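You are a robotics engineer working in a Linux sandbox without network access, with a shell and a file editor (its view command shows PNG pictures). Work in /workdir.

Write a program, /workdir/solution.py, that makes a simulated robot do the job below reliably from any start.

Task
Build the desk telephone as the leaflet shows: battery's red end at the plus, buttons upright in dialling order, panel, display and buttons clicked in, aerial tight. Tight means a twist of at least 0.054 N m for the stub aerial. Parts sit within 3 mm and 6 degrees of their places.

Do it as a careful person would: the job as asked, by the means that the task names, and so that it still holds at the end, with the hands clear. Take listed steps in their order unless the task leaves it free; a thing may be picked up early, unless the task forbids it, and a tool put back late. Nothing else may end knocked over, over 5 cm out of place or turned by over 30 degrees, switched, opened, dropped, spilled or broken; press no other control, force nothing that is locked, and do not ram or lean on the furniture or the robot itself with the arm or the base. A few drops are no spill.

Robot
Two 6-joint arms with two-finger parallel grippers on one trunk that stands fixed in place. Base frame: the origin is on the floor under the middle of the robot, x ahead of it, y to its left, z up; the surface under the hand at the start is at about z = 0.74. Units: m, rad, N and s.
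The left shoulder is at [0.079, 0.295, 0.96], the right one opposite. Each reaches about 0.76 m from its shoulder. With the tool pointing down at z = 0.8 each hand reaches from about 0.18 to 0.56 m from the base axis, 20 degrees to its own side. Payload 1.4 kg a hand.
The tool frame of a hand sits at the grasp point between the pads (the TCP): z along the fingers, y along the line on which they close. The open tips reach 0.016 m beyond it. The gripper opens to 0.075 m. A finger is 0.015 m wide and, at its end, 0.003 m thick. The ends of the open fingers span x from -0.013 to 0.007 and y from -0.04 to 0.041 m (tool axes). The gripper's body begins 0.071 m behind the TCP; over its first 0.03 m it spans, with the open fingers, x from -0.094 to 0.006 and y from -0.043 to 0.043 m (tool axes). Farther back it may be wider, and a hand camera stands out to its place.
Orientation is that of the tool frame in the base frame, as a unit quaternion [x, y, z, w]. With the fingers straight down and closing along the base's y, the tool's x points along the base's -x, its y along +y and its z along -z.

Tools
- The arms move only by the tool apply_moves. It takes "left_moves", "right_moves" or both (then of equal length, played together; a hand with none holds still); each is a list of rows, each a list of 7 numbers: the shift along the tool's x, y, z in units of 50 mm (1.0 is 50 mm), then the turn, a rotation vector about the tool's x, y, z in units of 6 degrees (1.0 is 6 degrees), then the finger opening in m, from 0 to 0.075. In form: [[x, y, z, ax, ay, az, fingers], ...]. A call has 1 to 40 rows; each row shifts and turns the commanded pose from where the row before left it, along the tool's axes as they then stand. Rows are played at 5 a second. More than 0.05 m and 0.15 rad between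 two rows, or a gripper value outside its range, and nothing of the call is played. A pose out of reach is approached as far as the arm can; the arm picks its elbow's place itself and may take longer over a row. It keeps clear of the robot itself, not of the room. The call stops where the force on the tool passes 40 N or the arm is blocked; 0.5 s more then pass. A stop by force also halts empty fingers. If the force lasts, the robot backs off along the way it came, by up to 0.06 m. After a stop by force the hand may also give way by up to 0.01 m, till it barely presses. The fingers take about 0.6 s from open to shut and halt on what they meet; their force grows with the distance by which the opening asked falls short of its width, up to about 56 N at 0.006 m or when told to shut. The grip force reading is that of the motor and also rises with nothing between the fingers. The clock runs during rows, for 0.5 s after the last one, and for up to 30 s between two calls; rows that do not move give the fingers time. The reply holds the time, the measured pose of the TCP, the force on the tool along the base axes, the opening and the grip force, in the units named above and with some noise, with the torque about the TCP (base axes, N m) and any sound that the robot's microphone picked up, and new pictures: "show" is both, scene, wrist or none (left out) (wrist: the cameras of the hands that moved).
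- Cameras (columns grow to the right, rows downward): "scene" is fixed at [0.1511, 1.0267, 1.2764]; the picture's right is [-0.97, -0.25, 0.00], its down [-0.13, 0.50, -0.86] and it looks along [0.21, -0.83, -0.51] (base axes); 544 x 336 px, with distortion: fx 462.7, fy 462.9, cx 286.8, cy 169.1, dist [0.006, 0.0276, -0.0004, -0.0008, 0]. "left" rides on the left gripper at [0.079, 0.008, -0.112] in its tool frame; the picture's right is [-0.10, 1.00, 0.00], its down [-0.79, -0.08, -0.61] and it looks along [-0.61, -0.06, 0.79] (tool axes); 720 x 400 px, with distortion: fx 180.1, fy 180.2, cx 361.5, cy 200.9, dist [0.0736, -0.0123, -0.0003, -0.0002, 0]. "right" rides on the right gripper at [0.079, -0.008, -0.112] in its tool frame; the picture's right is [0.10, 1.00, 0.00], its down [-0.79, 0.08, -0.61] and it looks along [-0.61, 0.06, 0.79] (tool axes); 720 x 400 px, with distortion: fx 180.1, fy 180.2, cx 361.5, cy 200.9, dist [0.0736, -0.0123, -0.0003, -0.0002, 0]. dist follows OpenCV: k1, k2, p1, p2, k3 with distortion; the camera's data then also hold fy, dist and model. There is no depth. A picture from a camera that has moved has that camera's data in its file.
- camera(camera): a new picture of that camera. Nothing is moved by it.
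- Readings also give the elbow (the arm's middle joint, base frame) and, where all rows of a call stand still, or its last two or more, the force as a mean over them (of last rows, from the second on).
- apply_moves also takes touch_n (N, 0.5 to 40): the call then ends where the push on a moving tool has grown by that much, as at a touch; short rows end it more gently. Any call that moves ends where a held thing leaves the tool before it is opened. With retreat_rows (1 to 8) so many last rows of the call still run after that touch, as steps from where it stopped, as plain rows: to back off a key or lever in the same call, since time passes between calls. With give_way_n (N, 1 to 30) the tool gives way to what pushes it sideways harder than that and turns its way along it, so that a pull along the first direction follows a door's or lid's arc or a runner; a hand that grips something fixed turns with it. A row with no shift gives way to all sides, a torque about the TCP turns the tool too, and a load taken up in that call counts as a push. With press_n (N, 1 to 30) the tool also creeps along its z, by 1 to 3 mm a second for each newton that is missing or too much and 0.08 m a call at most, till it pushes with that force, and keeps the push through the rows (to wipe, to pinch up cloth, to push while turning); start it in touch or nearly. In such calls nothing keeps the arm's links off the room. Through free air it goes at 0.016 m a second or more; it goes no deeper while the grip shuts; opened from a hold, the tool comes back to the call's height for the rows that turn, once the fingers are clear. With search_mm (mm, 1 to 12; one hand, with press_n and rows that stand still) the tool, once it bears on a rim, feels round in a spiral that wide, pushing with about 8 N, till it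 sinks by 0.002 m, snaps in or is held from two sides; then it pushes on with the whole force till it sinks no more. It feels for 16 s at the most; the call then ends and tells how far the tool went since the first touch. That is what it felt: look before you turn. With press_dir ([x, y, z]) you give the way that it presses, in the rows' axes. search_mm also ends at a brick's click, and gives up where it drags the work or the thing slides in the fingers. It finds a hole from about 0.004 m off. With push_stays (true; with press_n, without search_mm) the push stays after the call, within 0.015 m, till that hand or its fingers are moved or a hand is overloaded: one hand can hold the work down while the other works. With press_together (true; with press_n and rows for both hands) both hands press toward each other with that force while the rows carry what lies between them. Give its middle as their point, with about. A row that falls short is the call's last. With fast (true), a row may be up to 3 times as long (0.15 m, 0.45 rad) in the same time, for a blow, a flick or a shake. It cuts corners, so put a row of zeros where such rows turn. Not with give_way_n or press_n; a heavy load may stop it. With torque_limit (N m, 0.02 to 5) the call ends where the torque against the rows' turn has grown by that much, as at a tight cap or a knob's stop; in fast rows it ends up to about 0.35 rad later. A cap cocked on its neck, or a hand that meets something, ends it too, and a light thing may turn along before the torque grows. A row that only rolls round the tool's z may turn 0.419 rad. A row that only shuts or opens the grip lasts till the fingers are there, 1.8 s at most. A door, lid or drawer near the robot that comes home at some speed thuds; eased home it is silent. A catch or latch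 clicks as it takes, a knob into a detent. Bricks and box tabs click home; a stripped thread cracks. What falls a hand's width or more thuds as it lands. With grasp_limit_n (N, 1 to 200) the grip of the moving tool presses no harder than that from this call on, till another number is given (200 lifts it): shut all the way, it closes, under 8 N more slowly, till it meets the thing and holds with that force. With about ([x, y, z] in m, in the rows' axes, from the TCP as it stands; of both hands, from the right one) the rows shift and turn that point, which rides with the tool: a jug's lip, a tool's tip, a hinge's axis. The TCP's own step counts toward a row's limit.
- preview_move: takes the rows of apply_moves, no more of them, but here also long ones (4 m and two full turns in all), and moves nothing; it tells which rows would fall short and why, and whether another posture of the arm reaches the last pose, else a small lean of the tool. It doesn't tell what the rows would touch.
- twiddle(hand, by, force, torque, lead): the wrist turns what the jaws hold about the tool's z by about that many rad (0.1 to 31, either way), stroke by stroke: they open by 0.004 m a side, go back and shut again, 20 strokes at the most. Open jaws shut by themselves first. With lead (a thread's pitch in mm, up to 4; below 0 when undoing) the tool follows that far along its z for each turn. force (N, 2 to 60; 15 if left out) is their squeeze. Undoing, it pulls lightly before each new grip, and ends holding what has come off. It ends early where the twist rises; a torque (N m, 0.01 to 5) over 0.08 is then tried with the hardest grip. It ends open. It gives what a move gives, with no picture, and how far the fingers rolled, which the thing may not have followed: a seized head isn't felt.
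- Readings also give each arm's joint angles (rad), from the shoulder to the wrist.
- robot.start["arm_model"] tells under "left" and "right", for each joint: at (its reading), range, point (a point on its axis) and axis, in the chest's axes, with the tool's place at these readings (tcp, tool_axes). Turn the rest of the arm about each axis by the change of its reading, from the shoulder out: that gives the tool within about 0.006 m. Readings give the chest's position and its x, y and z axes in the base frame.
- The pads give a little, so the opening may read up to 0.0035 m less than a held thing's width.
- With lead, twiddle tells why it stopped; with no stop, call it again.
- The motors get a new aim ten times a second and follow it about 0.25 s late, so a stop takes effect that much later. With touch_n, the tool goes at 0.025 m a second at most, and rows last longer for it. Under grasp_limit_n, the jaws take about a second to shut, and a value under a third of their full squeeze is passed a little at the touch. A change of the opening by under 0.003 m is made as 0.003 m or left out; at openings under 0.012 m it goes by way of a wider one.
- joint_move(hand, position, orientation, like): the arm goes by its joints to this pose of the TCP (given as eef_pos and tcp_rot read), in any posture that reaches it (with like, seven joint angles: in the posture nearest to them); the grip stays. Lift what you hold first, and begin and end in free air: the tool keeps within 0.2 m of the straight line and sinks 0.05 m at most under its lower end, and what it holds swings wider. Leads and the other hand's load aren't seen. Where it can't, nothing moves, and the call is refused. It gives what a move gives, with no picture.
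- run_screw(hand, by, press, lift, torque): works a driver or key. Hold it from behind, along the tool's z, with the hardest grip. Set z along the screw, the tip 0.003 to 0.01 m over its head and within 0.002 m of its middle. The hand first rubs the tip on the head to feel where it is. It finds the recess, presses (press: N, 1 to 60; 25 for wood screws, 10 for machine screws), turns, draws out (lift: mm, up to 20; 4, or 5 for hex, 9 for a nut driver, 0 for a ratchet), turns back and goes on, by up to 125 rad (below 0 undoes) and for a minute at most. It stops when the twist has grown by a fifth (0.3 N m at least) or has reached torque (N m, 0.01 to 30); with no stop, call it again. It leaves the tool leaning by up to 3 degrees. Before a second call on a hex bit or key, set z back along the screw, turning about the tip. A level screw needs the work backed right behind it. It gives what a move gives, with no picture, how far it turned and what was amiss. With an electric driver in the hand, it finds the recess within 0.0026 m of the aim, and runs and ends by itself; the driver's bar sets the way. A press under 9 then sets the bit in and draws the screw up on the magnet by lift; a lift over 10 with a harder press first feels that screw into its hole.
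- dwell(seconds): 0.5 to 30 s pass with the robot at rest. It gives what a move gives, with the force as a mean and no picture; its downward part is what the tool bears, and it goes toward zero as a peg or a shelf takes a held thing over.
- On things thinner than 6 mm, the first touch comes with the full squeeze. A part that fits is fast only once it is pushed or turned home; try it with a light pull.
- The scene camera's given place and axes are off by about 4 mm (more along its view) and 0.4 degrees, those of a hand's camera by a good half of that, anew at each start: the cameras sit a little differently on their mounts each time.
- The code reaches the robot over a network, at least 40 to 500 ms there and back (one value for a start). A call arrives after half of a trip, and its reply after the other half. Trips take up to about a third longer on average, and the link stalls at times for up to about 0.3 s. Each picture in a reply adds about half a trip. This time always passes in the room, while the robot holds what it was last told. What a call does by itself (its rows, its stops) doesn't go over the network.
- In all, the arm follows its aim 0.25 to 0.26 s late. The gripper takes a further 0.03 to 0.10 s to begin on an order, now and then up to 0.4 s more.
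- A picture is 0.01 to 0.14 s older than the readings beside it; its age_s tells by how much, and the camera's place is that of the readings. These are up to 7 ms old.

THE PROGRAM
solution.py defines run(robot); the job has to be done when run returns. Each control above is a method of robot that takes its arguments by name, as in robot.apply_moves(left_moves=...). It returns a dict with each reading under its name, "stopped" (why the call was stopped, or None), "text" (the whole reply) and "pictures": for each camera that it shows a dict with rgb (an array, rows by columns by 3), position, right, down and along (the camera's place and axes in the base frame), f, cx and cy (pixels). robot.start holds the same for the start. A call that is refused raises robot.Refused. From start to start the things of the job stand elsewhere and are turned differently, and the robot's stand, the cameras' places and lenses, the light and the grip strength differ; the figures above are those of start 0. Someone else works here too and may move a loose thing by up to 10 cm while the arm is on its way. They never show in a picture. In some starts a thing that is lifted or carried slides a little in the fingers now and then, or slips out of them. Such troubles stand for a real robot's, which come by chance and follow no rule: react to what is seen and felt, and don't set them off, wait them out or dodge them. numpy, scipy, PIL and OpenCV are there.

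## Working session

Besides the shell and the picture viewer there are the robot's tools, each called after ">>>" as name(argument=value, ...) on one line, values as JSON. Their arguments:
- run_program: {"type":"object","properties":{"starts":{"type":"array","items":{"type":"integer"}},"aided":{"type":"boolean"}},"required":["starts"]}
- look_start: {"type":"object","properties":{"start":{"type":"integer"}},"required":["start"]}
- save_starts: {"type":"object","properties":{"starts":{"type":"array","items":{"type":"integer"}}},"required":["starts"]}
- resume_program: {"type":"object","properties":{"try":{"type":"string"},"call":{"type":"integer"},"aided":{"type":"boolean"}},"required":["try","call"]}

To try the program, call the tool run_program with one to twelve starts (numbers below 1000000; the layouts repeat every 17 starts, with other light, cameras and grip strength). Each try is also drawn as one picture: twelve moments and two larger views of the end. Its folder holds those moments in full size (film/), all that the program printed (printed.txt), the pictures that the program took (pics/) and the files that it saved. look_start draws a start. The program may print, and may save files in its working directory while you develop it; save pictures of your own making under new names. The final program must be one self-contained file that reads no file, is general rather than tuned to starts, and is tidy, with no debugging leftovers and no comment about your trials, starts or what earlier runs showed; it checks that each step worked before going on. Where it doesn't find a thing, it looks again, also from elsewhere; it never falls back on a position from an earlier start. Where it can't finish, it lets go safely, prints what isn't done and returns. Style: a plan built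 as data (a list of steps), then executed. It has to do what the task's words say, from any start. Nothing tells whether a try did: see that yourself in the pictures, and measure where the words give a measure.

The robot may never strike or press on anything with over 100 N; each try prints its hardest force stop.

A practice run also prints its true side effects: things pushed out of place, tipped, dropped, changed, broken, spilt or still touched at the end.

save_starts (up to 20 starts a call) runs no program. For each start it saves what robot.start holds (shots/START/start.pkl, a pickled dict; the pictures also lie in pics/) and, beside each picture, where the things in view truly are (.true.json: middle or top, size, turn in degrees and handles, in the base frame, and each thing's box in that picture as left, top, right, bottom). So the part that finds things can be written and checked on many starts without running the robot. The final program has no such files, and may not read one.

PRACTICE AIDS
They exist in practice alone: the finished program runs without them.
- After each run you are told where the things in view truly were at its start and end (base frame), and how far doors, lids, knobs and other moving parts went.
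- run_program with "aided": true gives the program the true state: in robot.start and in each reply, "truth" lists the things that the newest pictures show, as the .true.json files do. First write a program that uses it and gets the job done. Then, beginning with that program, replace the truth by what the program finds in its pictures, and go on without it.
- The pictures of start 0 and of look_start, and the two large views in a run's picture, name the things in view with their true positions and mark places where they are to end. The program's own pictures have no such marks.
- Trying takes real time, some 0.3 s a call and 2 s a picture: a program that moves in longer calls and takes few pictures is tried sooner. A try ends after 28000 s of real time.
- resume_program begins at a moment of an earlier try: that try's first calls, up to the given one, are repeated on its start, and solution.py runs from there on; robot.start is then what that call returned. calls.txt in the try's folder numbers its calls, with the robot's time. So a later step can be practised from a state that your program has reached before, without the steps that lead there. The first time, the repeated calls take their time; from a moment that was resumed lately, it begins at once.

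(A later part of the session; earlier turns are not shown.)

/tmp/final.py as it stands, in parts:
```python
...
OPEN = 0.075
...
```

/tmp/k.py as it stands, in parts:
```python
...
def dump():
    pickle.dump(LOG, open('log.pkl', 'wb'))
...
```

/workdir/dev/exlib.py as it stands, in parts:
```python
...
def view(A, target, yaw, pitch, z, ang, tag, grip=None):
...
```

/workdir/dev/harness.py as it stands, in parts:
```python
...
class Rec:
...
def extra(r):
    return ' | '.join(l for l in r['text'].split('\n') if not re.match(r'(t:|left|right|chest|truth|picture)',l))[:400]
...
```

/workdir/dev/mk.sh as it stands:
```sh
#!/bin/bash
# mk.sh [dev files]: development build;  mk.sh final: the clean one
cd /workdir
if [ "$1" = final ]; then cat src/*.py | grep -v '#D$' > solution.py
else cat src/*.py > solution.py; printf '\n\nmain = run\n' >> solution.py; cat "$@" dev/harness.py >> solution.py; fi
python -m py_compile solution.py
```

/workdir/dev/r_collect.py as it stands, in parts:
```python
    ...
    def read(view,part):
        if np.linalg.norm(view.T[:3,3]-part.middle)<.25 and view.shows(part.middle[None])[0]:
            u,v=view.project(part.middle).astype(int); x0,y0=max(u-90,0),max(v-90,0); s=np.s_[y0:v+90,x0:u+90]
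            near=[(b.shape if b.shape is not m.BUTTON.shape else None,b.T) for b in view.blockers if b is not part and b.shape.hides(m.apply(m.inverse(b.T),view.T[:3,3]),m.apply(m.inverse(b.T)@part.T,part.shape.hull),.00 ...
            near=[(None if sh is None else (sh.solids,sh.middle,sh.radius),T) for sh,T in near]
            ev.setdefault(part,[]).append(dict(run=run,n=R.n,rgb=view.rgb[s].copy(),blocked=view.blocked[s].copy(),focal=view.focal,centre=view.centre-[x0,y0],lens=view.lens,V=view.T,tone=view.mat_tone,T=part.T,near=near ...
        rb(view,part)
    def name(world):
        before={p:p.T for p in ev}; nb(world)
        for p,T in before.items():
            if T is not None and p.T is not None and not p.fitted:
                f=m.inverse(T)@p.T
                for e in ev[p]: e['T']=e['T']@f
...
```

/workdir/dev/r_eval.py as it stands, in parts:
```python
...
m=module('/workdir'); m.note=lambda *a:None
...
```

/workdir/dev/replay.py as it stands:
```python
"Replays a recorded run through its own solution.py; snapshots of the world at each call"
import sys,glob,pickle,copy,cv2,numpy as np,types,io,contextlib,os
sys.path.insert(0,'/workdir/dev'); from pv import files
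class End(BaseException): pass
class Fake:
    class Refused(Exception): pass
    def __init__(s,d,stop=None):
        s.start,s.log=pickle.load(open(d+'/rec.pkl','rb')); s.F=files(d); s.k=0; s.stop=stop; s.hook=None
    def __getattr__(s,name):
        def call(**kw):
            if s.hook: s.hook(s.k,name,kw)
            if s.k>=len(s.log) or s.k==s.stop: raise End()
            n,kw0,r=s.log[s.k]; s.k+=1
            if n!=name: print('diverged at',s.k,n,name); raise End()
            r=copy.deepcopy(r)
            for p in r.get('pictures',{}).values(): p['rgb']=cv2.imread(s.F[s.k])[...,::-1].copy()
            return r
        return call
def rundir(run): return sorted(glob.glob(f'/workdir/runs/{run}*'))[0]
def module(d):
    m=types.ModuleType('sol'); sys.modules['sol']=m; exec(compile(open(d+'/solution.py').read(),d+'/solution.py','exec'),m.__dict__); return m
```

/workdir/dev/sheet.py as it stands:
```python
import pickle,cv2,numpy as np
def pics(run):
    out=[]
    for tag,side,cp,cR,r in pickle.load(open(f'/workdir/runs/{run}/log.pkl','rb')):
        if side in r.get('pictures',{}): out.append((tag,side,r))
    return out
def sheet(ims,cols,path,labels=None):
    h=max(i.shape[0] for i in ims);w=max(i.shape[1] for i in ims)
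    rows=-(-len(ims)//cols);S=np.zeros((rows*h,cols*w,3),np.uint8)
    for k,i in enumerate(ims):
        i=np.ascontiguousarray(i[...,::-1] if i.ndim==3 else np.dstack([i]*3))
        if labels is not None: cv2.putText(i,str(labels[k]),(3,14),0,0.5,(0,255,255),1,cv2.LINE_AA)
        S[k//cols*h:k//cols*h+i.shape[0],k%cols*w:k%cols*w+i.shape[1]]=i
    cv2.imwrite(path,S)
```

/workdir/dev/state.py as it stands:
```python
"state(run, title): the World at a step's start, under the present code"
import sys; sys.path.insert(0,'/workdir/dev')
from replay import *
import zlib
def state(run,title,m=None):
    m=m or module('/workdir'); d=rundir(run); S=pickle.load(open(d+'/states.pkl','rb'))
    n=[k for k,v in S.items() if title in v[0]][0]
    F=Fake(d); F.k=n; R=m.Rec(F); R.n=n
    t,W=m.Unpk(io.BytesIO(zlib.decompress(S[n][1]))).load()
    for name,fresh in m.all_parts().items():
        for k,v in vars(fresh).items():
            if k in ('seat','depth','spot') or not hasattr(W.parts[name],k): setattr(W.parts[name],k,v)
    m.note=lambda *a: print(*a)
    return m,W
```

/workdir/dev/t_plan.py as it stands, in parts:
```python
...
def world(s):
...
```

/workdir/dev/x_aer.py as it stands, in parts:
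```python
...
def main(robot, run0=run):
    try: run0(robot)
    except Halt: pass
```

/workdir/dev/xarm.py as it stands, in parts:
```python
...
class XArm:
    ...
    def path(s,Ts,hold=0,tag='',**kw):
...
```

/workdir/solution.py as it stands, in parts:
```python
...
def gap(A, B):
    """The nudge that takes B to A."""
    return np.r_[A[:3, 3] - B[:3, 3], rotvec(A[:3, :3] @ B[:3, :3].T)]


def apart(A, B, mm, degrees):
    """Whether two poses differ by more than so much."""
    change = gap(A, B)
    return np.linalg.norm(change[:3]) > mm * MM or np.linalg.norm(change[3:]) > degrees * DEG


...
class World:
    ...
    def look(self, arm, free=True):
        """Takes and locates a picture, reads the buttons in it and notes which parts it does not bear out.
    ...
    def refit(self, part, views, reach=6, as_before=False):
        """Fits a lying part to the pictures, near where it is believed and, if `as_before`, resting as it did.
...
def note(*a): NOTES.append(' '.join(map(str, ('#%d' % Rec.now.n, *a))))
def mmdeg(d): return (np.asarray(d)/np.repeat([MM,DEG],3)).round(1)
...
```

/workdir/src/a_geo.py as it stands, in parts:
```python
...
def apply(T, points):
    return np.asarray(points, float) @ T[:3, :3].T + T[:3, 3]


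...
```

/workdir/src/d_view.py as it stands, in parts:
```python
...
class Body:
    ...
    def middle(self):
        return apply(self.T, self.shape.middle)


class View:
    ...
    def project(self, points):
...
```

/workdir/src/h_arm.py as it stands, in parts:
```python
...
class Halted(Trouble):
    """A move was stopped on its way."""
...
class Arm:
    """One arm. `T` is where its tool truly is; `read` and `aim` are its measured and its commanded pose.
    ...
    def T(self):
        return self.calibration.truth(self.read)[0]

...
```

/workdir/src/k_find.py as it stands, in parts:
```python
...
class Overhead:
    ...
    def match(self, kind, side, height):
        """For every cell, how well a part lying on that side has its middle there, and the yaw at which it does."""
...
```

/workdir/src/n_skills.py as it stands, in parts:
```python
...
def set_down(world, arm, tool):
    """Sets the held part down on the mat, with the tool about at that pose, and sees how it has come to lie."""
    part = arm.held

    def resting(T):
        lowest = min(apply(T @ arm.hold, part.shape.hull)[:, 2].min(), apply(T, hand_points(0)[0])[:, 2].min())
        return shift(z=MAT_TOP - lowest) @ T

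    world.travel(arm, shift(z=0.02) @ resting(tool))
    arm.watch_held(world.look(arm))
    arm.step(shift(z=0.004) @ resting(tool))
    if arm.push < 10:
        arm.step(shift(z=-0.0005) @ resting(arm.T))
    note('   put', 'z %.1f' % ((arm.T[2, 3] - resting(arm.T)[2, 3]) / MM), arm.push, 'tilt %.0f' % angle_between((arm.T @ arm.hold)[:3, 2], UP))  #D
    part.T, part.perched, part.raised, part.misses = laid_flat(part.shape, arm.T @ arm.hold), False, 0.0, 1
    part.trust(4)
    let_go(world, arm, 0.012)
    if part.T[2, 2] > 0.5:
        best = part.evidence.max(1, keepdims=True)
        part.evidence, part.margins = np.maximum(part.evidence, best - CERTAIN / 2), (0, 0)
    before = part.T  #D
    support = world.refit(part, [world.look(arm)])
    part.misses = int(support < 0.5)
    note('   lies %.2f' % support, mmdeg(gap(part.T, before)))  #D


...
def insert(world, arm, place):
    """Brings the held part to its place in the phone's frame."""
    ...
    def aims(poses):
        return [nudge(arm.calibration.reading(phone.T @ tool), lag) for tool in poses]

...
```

```bash
cd /workdir/dev; cat pv.py; python pv.py 041_start147 3 1.6 180,40,360,260 184 189 192 198 200 202 209 233 262
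```

```text
"pv.py run cols zoom x0,y0,w,h n n n ... : crops of a run's pictures by call number (turned upright); dN = overlay"
import sys,glob,cv2,numpy as np,pickle
sys.path.insert(0,'/workdir/dev'); from sheet import sheet
def files(d):
    fs=[f for f in sorted(glob.glob(f'{d}/pics/*.png'),key=lambda f:int(f.split('/')[-1].split('_')[0])) if not f.split('/')[-1].startswith('000_')]
    ns=[k for k,c in enumerate(pickle.load(open(d+'/rec.pkl','rb'))[1],1) for _ in c[2]['pictures']]
    return dict(zip(ns,fs[len(fs)-len(ns):]))
if __name__=='__main__':
    run,cols,z=sys.argv[1],int(sys.argv[2]),float(sys.argv[3]); x,y,w,h=map(int,sys.argv[4].split(',')); ims=[]
    d=glob.glob(f'/workdir/runs/{run}*')[0]; F=files(d)
    for n in sys.argv[5:]:
        if n[0]=='d':
            im=cv2.imread(glob.glob(f'{d}/dbg_{int(n[1:]):04d}.jpg')[0])[...,::-1]; im=cv2.resize(im[2*y:2*(y+h),2*x:2*(x+w)],None,fx=z/2,fy=z/2,interpolation=cv2.INTER_AREA if z<2 else cv2.INTER_CUBIC)
        else:
            im=cv2.imread(F[int(n)])[...,::-1]
            if 'scene' not in F[int(n)]: im=im[::-1,::-1]
            im=cv2.resize(im[y:y+h,x:x+w],None,fx=z,fy=z,interpolation=cv2.INTER_CUBIC)
        ims.append((255*(im/255.)**.75).astype(np.uint8))
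    sheet(ims,cols,'/tmp/a.png',sys.argv[5:])
```

View /tmp/a.png

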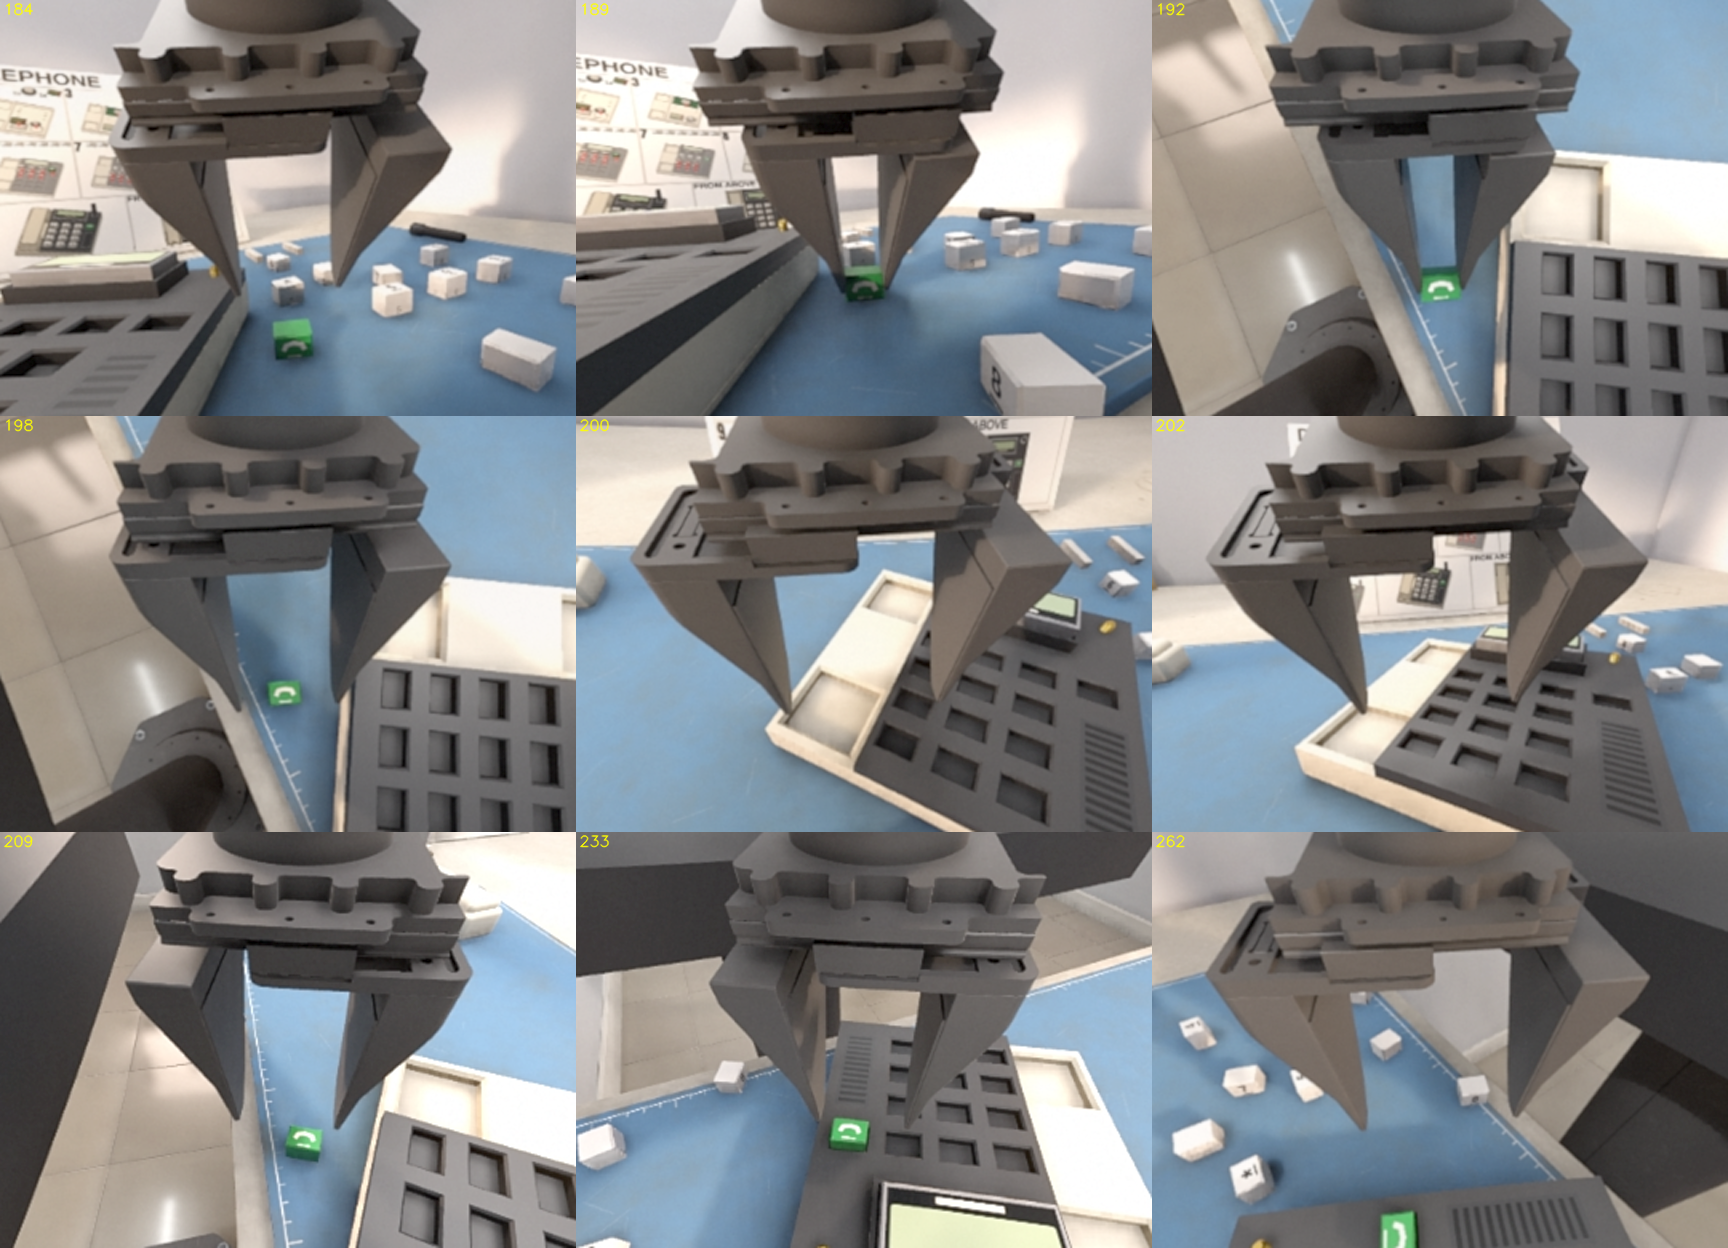

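```bash
cd /workdir; export OMP_NUM_THREADS=1 OPENBLAS_NUM_THREADS=1; cat dev/r_collect.py dev/r_eval.py; cat > /tmp/c1.py <<'E'
import sys; sys.path.insert(0,'/workdir/dev')
from replay import *
from sheet import sheet
d=rundir('041_start147'); m=module(d); F=Fake(d,212); out=[]
orb=m.read_button; K=list(m.KEYS).index('call')
def rb(view,part):
    e=part.evidence.copy(); orb(view,part); dd=part.evidence-e
    if abs(dd).max()>0 and part.evidence[K].max()>5 and dd[K].max()>0:
        print(F.k,part.name,dd[K].round(1),part.evidence[K].round(1),(part.middle*1000).round(),part.T[:3,2].round(1),part.T[:3,1].round(1))
        out.append((view.rgb,view.project(part.middle[None])[0],view.source[1],view.T,part.T,dd[K],view.mat_tone))
m.read_button=rb
os.chdir('/tmp')
try: m.main(m.Rec(F))
except End: pass
ims=[]
for rgb,p,*_ in out:
    c=cv2.getRectSubPix(rgb,(48,48),tuple(map(float,p))); ims.append(cv2.resize(c,None,fx=7,fy=7,interpolation=cv2.INTER_CUBIC))
sheet(ims,5,'/tmp/a.png',[str(o[5].round()) for o in out]); pickle.dump(out,open('/tmp/call147.pkl','wb'))
E
timeout 560 python /tmp/c1.py
```

```text
"r_collect.py run...: replays runs and keeps every reading of a button with its final name"
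import sys; sys.path.insert(0,'/workdir/dev')
from replay import *
for run in sys.argv[1:]:
    d=rundir(run); m=module(d); F=Fake(d); R=m.Rec(F); m.note=lambda *a:None; m.carry_out=m._carry_out
    ev={}; out=[]; rb,nb,join,lose=m.read_button,m.name_buttons,m.World.join,m.Part.lose
    def pic(view):
        p=view.source[1]
        return p
    def read(view,part):
        if np.linalg.norm(view.T[:3,3]-part.middle)<.25 and view.shows(part.middle[None])[0]:
            u,v=view.project(part.middle).astype(int); x0,y0=max(u-90,0),max(v-90,0); s=np.s_[y0:v+90,x0:u+90]
            near=[(b.shape if b.shape is not m.BUTTON.shape else None,b.T) for b in view.blockers if b is not part and b.shape.hides(m.apply(m.inverse(b.T),view.T[:3,3]),m.apply(m.inverse(b.T)@part.T,part.shape.hull),.005).any()]
            near=[(None if sh is None else (sh.solids,sh.middle,sh.radius),T) for sh,T in near]
            ev.setdefault(part,[]).append(dict(run=run,n=R.n,rgb=view.rgb[s].copy(),blocked=view.blocked[s].copy(),focal=view.focal,centre=view.centre-[x0,y0],lens=view.lens,V=view.T,tone=view.mat_tone,T=part.T,near=near))
        rb(view,part)
    def name(world):
        before={p:p.T for p in ev}; nb(world)
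        for p,T in before.items():
            if T is not None and p.T is not None and not p.fitted:
                f=m.inverse(T)@p.T
                for e in ev[p]: e['T']=e['T']@f
    def joined(world,part):
        for e in ev.pop(part,[]): e['key']=part.name.split()[1]; out.append(e)
        join(world,part)
    def lost(part,near): ev.pop(part,None); lose(part,near)
    m.read_button,m.name_buttons,m.World.join,m.Part.lose=read,name,joined,lost
    try:
        with contextlib.redirect_stdout(io.StringIO()): m.main(R)
    except End: pass
    pickle.dump(out,open('/tmp/reads_%s.pkl'%run,'wb')); print(run,len(out),R.n,len(F.log),flush=True)
import sys,glob; sys.path.insert(0,'/workdir/dev')
from replay import *
m=module('/workdir'); m.note=lambda *a:None
def events(pat='*'):
    for f in sorted(glob.glob('/tmp/reads_%s.pkl'%pat)):
        for e in pickle.load(open(f,'rb')): yield e
def build(e):
    V=e['V']; v=m.View(dict(rgb=e['rgb'],f=e['focal'][0],fy=e['focal'][1],cx=e['centre'][0],cy=e['centre'][1],dist=e['lens'],right=V[:3,0],down=V[:3,1],along=V[:3,2],position=V[:3,3]))
    v.blocked,v.mat_tone=e['blocked'],e['tone']
    for sh,T in e['near']:
        s=m.BUTTON.shape
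        if sh: s=m.Shape(); s.solids,s.middle,s.radius=sh
        v.blockers.append(m.Body(s,T))
    p=m.Part('x',m.BUTTON); p.T=e['T']; return v,p
def score(fn,pat='*',show=12):
    R=[]
    for e in events(pat):
        v,p=build(e); fn(v,p); k=list(m.KEYS).index(e['key']); E=p.evidence
        if abs(E).max()==0: continue
        other=np.delete(E,k,0).max()
        R.append((E[k,0]-E[k,1:].max(),E[k,0]-other,e['key'],e['run'][-3:],e['n'],np.linalg.norm(e['V'][:3,3]-p.middle)))
    a=np.array([r[:2] for r in R])
    print(len(R),'way: mean %.2f'%a[:,0].mean(),'<-3:',(a[:,0]<-3).sum(),'<-8:',(a[:,0]<-8).sum(),'>6:',(a[:,0]>6).sum(),'| name: mean %.2f'%a[:,1].mean(),'<-3:',(a[:,1]<-3).sum(),'<-8:',(a[:,1]<-8).sum(),'>6:',(a[:,1]>6).sum())
    print('  ',' '.join('%s@%s#%d(%.0f,%.0f;%.0fmm)'%(r[2],r[3],r[4],r[0],r[1],r[5]*1000) for r in sorted(R,key=lambda r:min(r[:2]))[:show]),flush=True)
if __name__=='__main__': score(m.read_button,show=30)
30 button 1 [12. 12. 12. 12.] [12. 12. 12. 12.] [ 361. -102.  753.] [ 0.9 -0.3 -0. ] [ 0. -0.  1.]
30 button 1 [12. 12. 12. 12.] [24. 24. 24. 24.] [ 361. -102.  753.] [ 0.9 -0.3 -0. ] [ 0. -0.  1.]
55 button 1 [12. 12. 12. 12.] [36. 36. 36. 36.] [ 361. -102.  753.] [ 0.9 -0.3 -0. ] [ 0. -0.  1.]
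57 button 1 [12. 12. 12. 12.] [48. 48. 48. 48.] [ 361. -102.  753.] [ 0.9 -0.3 -0. ] [ 0. -0.  1.]
66 button 1 [12. 12. 12. 12.] [60. 60. 60. 60.] [ 361. -102.  753.] [ 0.9 -0.3 -0. ] [ 0. -0.  1.]
71 button 1 [12. 12. 12. 12.] [72. 72. 72. 72.] [ 361. -102.  753.] [ 0.9 -0.3 -0. ] [ 0. -0.  1.]
73 button 1 [12. 12. 12. 24.] [84. 84. 84. 96.] [ 361. -102.  753.] [ 0.9 -0.3 -0. ] [ 0. -0.  1.]
99 button 1 [12. 12. 12. 24.] [ 96.  96.  96. 120.] [ 361. -102.  753.] [ 0.9 -0.3 -0. ] [ 0. -0.  1.]
181 button 1 [ 0.  0. 12. 12.] [ 96.  96. 108. 132.] [ 361. -102.  753.] [ 0.9 -0.3 -0. ] [ 0. -0.  1.]
184 button call [24. 12. 12. 12.] [156. 120. 108. 108.] [ 361. -102.  753.] [-0.9  0.3  0. ] [ 0. -0.  1.]
189 button call [12. 12. 12. 12.] [168. 132. 120. 120.] [ 360. -101.  753.] [-0.9  0.4  0. ] [-0. -0.  1.]
200 button call [ 6.1 18.1 12.  12. ] [174.1 180.1 174.  174. ] [281. 110. 754.] [0. 0. 1.] [ 0.3  1.  -0. ]
209 button call [14.  10.7 12.  12. ] [194.1 184.8 186.  186. ] [281. 110. 754.] [0. 0. 1.] [-0.3 -1.   0. ]
```

View /tmp/a.png

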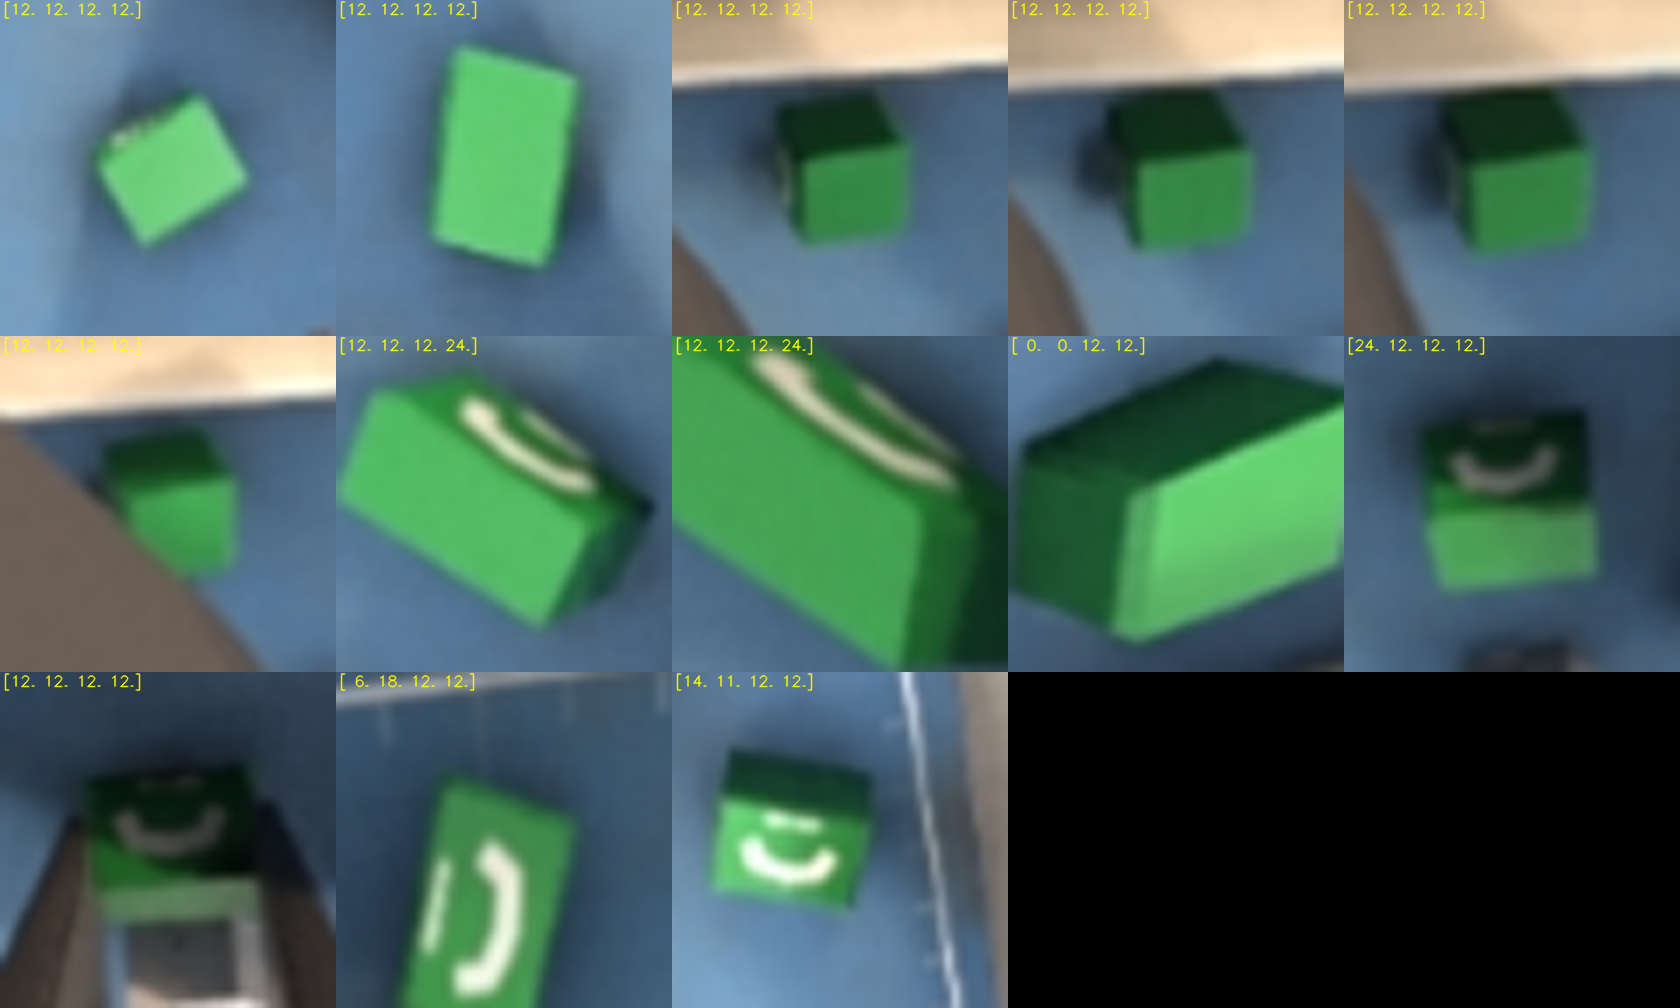

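```bash
cd /workdir; python - <<'E'
import re,glob,numpy as np
R=[]
for f in sorted(glob.glob('runs/03[5-9]_*/notes.txt')+glob.glob('runs/04*/notes.txt')):
    L=open(f).read().split('\n'); name=None
    for i,l in enumerate(L):
        m=re.match(r'#(\d+)\s+take (.*?) (left|right) ',l)
        if m: name=m[2]
        m=re.match(r'#(\d+)\s+lies (\S+) \[(.*)\]',l)
        if m:
            d=np.array(m[3].split(),float); nxt=''
            for l2 in L[i+1:i+40]:
                m2=re.match(r'#(\d+)\s+take (.*?) (left|right) lean \d+ sup (\S+) \[(.*)\]',l2)
                if m2:
                    if m2[2]==name: nxt=(float(m2[4]),np.array(m2[5].split(),float))
                    break
                if ' check '+name in l2: nxt=None; chk=l2; break
            R.append((f[5:17],m[1],name,float(m[2]),np.hypot(*d[:2]),nxt))
print(len(R))
s=np.array([(r[3],r[4]) for r in R if r[2].startswith('button')]); print(np.percentile(s,[1,5,25,50,75,95,99],axis=0))
for r in R:
    e=np.hypot(*r[5][1][:2]) if r[5] else 0
    if e>3.5 or r[4]>5.5 or r[3]<.58: print(*r[:3],'%.2f %.1f'%r[3:5],'-> checked' if r[5] is None else '-> %.2f %.1f'%(r[5][0],e) if r[5] else '')
E
```

```text
465
[[0.4968     0.1       ]
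 [0.59       0.2879899 ]
 [0.695      0.97169906]
 [0.8        1.96977156]
 [0.88       3.18276609]
 [0.96       4.57521771]
 [0.97       5.71734926]]
035_start124 227 button call 0.56 1.8 -> 0.61 0.8
035_start124 428 button 5 0.46 1.2 -> checked
035_start124 562 button 8 0.44 4.6 -> checked
035_start124 635 button 9 0.39 1.6 -> checked
035_start127 836 aerial 0.56 0.8 -> 0.81 0.3
036_start126 257 button 8 0.26 6.6 -> checked
038_start130 524 button 8 0.57 3.4 -> 0.76 1.5
039_start137 443 button 4 0.57 3.3 -> 0.90 0.3
039_start137 741 button * 0.57 2.5 -> 0.89 0.4
039_start140 428 button 6 0.62 5.7 -> 0.89 1.2
039_start148 157 panel 0.57 1.5 -> 0.58 0.6
039_start148 864 button 9 0.80 5.8 -> 0.76 1.2
040_start143 217 button call 0.57 1.2 -> 0.78 0.9
041_start147 198 button call 0.54 7.8 -> 0.78 6.8
041_start149 710 button # 0.63 9.1 -> 0.73 4.2
```

```bash
cd /workdir; python - <<'E'
def rep(f,a,b):
    p='src/'+f; s=open(p).read(); assert s.count(a)==1,(f,a,s.count(a)); open(p,'w').write(s.replace(a,b))
rep('n_skills.py','''    before = part.T  #D
    support = world.refit(part, [world.look(arm)])
    part.misses = int(support < 0.5)
    note('   lies %.2f' % support, mmdeg(gap(part.T, before)))  #D
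''','''    expected = part.T
    support = world.refit(part, [world.look(arm)])
    part.misses = int(support < 0.5 or apart(part.T, expected, 6.5, 15))
    note('   lies %.2f' % support, mmdeg(gap(part.T, expected)))  #D
''')
E
cat dev/resume.sh; dev/resume.sh 041_start147 'fit button call'; echo 'STEPS=1' >> solution.py
```

```text
#!/bin/bash
# resume.sh RUN 'step title part' [steps] [extra.py]: a build that goes on from that step's saved state; prints the call
cd /workdir
python - "$@" <<'P'
import sys,pickle,base64,glob
d=sorted(glob.glob(f'/workdir/runs/{sys.argv[1]}*'))[0]; S=pickle.load(open(d+'/states.pkl','rb'))
n=[k for k,v in S.items() if sys.argv[2] in v[0]][0]
open('/tmp/state.py','w').write('STATE = %r\nSTEPS = %s\n'%(base64.b85encode(S[n][1]),sys.argv[3] if len(sys.argv)>3 else 99)); print(d,'call',n,S[n][0],len(S[n][1]))
P
dev/mk.sh /tmp/state.py ${@:4}
/workdir/runs/041_start147 call 179 fit button call 141774
```

>>> resume_program(try="041_start147", call=179)

```text
start 147: the program ran to its end; ended at 445 s after 44 calls; force stops 0; side effects: none; picture: runs/042_start147/film.png
truly, at the start (base frame, m): telephone base middle [0.415, 0.03, 0.758], turned -90.0 degrees; phone cell pack middle [0.382, 0.407, 0.752], turned -17.0 degrees; round loudspeaker middle [0.275, 0.406, 0.753], turned -179.0 degrees; main circuit board middle [0.548, -0.175, 0.759], turned -90.0 degrees; cordless handset middle [0.509, 0.404, 0.764], turned 8.0 degrees; keypad panel middle [0.373, 0.236, 0.758], turned -93.0 degrees; display unit middle [0.519, -0.308, 0.755], turned -144.0 degrees; number one button middle [0.308, -0.286, 0.754], turned -94.0 degrees; number two button middle [0.432, -0.178, 0.753], turned -5.0 degrees;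 number three button middle [0.29, -0.184, 0.753], turned 8.0 degrees; number four button middle [0.412, -0.286, 0.754], turned -89.0 degrees; number five button middle [0.36, -0.182, 0.754], turned -97.0 degrees; number six button middle [0.49, -0.157, 0.753], turned -173.0 degrees; call button middle [0.354, -0.105, 0.753], turned -111.0 degrees; number seven button middle [0.396, -0.213, 0.753], turned 159.0 degrees; number eight button middle [0.262, -0.103, 0.753], turned 153.0 degrees
truly, at the end (base frame, m): telephone base middle [0.385, 0.028, 0.758], turned -120.0 degrees; cordless handset middle [0.509, 0.404, 0.764], turned 8.0 degrees; keypad panel middle [0.37, 0.003, 0.778], turned -120.0 degrees; display unit middle [0.429, -0.015, 0.789], turned -120.0 degrees; number one button middle [0.308, -0.286, 0.754], turned -94.0 degrees; number three button middle [0.29, -0.184, 0.753], turned 8.0 degrees; number four button middle [0.412, -0.286, 0.754], turned -89.0 degrees; number five button middle [0.36, -0.182, 0.754], turned -97.0 degrees; number six button middle [0.49, -0.157, 0.753], turned -173.0 degrees; call button middle [0.359, -0.044, 0.781], turned -121.0 degrees; number seven button middle [0.396, -0.213, 0.753], turned 159.0 degrees; number eight button middle [0.262, -0.103, 0.753], turned 153.0 degrees; number nine button middle [0.36, -0.286, 0.754], turned -83.0 degrees; star button middle [0.412, -0.13, 0.754], turned -93.0 degrees; number zero button middle [0.36, -0.234, 0.754], turned -90.0 degrees; hash button middle [0.275, -0.263, 0.753], turned -45.0 degrees
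resumed to the end
calls 44 cpu 8 MB 741
```

```bash
cd /workdir; cat dev/x_drop.py; cat /tmp/opt.py; grep -l "left the fingers\|left the tool\|no longer seen" runs/0[2-4]*/notes.txt runs/0[2-4]*/printed.txt 2>/dev/null | sort -u; grep -h "left the fingers\|left the tool\|no longer seen" runs/03[3-9]*/printed.txt runs/04*/printed.txt | cut -c1-200
```

```text
DROPS = {}
_insert = insert
def insert(world, arm, place):
    part = arm.held
    if DROPS.get(id(part), 0) >= 1 or part.name in globals().get('SPARED', ()):
        return _insert(world, arm, place)
    DROPS[id(part)] = 1
    rng = np.random.default_rng(world.robot.n + globals().get('SEED', 0))
    if rng.uniform() > globals().get('CHANCE', 1): return _insert(world, arm, place)
    side = rng.uniform(-0.03, 0.03, 2)
    T = shift(*side, part.depth + rng.uniform(0.02, 0.05)) @ world.phone.T @ place @ inverse(arm.hold)
    world.travel(arm, arm.within_reach(T))
    arm.held = None
    arm.opening = min(OPEN, arm.width + 0.02)
    arm.command([shift(*rng.uniform(-0.015, 0.015, 2)) @ arm.aim], 3)
    part.fallen = True; part.lose(apply(arm.T @ arm.hold, part.shape.middle))
    note('DROPPED', part.name, part.last_seen, extra(arm.reply))
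    arm.lift(0.03)
    if globals().get('COLLECT'):
        spots = np.r_[[(0, 0, 0)], grid(*[(-0.09, -0.03, 0.03, 0.09)] * 2, [0])] + [*part.last_seen[:2], MAT_TOP + 0.03]
        views = []
        for _ in range(4):
            view = look_at(world, spots, before=views, enough=0.9)
            views += [view] * bool(view)
        f = io.BytesIO(); Pk(f).dump((world, part, [(world.robot.n, v.T, v.blocked, v.mat_tone, {k: x for k, x in v.source[1].items() if k != 'rgb'}, v.rgb) for v in views], [v.source[0].reply.get('truth') for v in views]))
        open('drop%03d.pkl' % world.robot.n, 'wb').write(zlib.compress(f.getvalue()))
        part.fitted, part.T = True, world.phone.T @ part.seat
        raise Skip()
    raise Trouble('dropped for a test')
class Skip(Exception): pass
_fit = fit
def fit_(world, name):
    try: _fit(world, name)
    except Skip: pass
PLAN = [s._replace(action=fit_) if s.action is _fit else s for s in PLAN]
CHANCE = 0.6
runs/020_start51/notes.txt
runs/020_start51/printed.txt
runs/020_start59/notes.txt
runs/020_start59/printed.txt
runs/024_start57/printed.txt
runs/025_start57/printed.txt
runs/029_start57/printed.txt
runs/032_start104/notes.txt
runs/032_start104/printed.txt
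runs/032_start107/notes.txt
runs/032_start107/printed.txt
runs/034_start120/notes.txt
runs/034_start120/printed.txt
runs/035_start127/notes.txt
runs/035_start127/printed.txt
runs/035_start129/notes.txt
runs/035_start129/printed.txt
runs/038_start132/notes.txt
runs/038_start132/printed.txt
runs/038_start133/notes.txt
runs/038_start133/printed.txt
runs/039_start165/notes.txt
runs/039_start165/printed.txt
Trouble on the way to set the base in place: the left arm was held up: stopped in row 1 (left hand): the held thing left the tool; the commanded pose is now the measured one.
Trouble on the way to fit the speaker: the left arm was held up: stopped in row 4 (left hand): the held thing left the tool; the commanded pose is now the measured one.
Trouble on the way to fit button 0: the right arm was held up: stopped in row 18 (right hand): the held thing left the tool; the commanded pose is now the measured one.
Trouble on the way to lay the handset in its cradle: the left arm was held up: stopped in row 4 (left hand): the held thing left the tool; the commanded pose is now the measured one.
Trouble on the way to fit button 0: the right arm was held up: stopped in row 6 (right hand): the held thing left the tool; the commanded pose is now the measured one.
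Trouble on the way to lay the handset in its cradle: the left arm was held up: stopped in row 8 (left hand): the held thing left the tool; the commanded pose is now the measured one.
```

```bash
cd /workdir; cat > dev/x_slip.py <<'E'
"lets go of a carried part somewhere on its way, once a part"
SLIPPED = set()
_command = Arm.command
def command(self, aims, rest=0, **options):
    part = self.held
    if part and len(aims) > 2 and not options and rest == 0 and id(part) not in SLIPPED:
        rng = np.random.default_rng(int(self.reply['t'] * 100))
        if rng.uniform() < CHANCES.get(part.name.split()[0], 0.4):
            SLIPPED.add(id(part))
            k = rng.integers(1, len(aims))
            _command(self, aims[:k])
            self.held, self.opening = None, min(OPEN, self.width + 0.008)
            _command(self, aims[k:k + 1], 2)
            self.opening = 0.0
            _command(self, [], 4)
            self.held = part
            note('SLIPPED', part.name, apply(self.T @ self.hold, part.shape.middle).round(3), self.width, extra(self.reply))
            if not self.holding: raise Halted('dropped for a test')
            return _command(self, aims[k + 1:], rest)
    return _command(self, aims, rest, **options)
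Arm.command = command
CHANCES = {'button': 0.12, 'base': 0.2}
E
dev/mk.sh dev/x_slip.py
```

```text
(no output)
```

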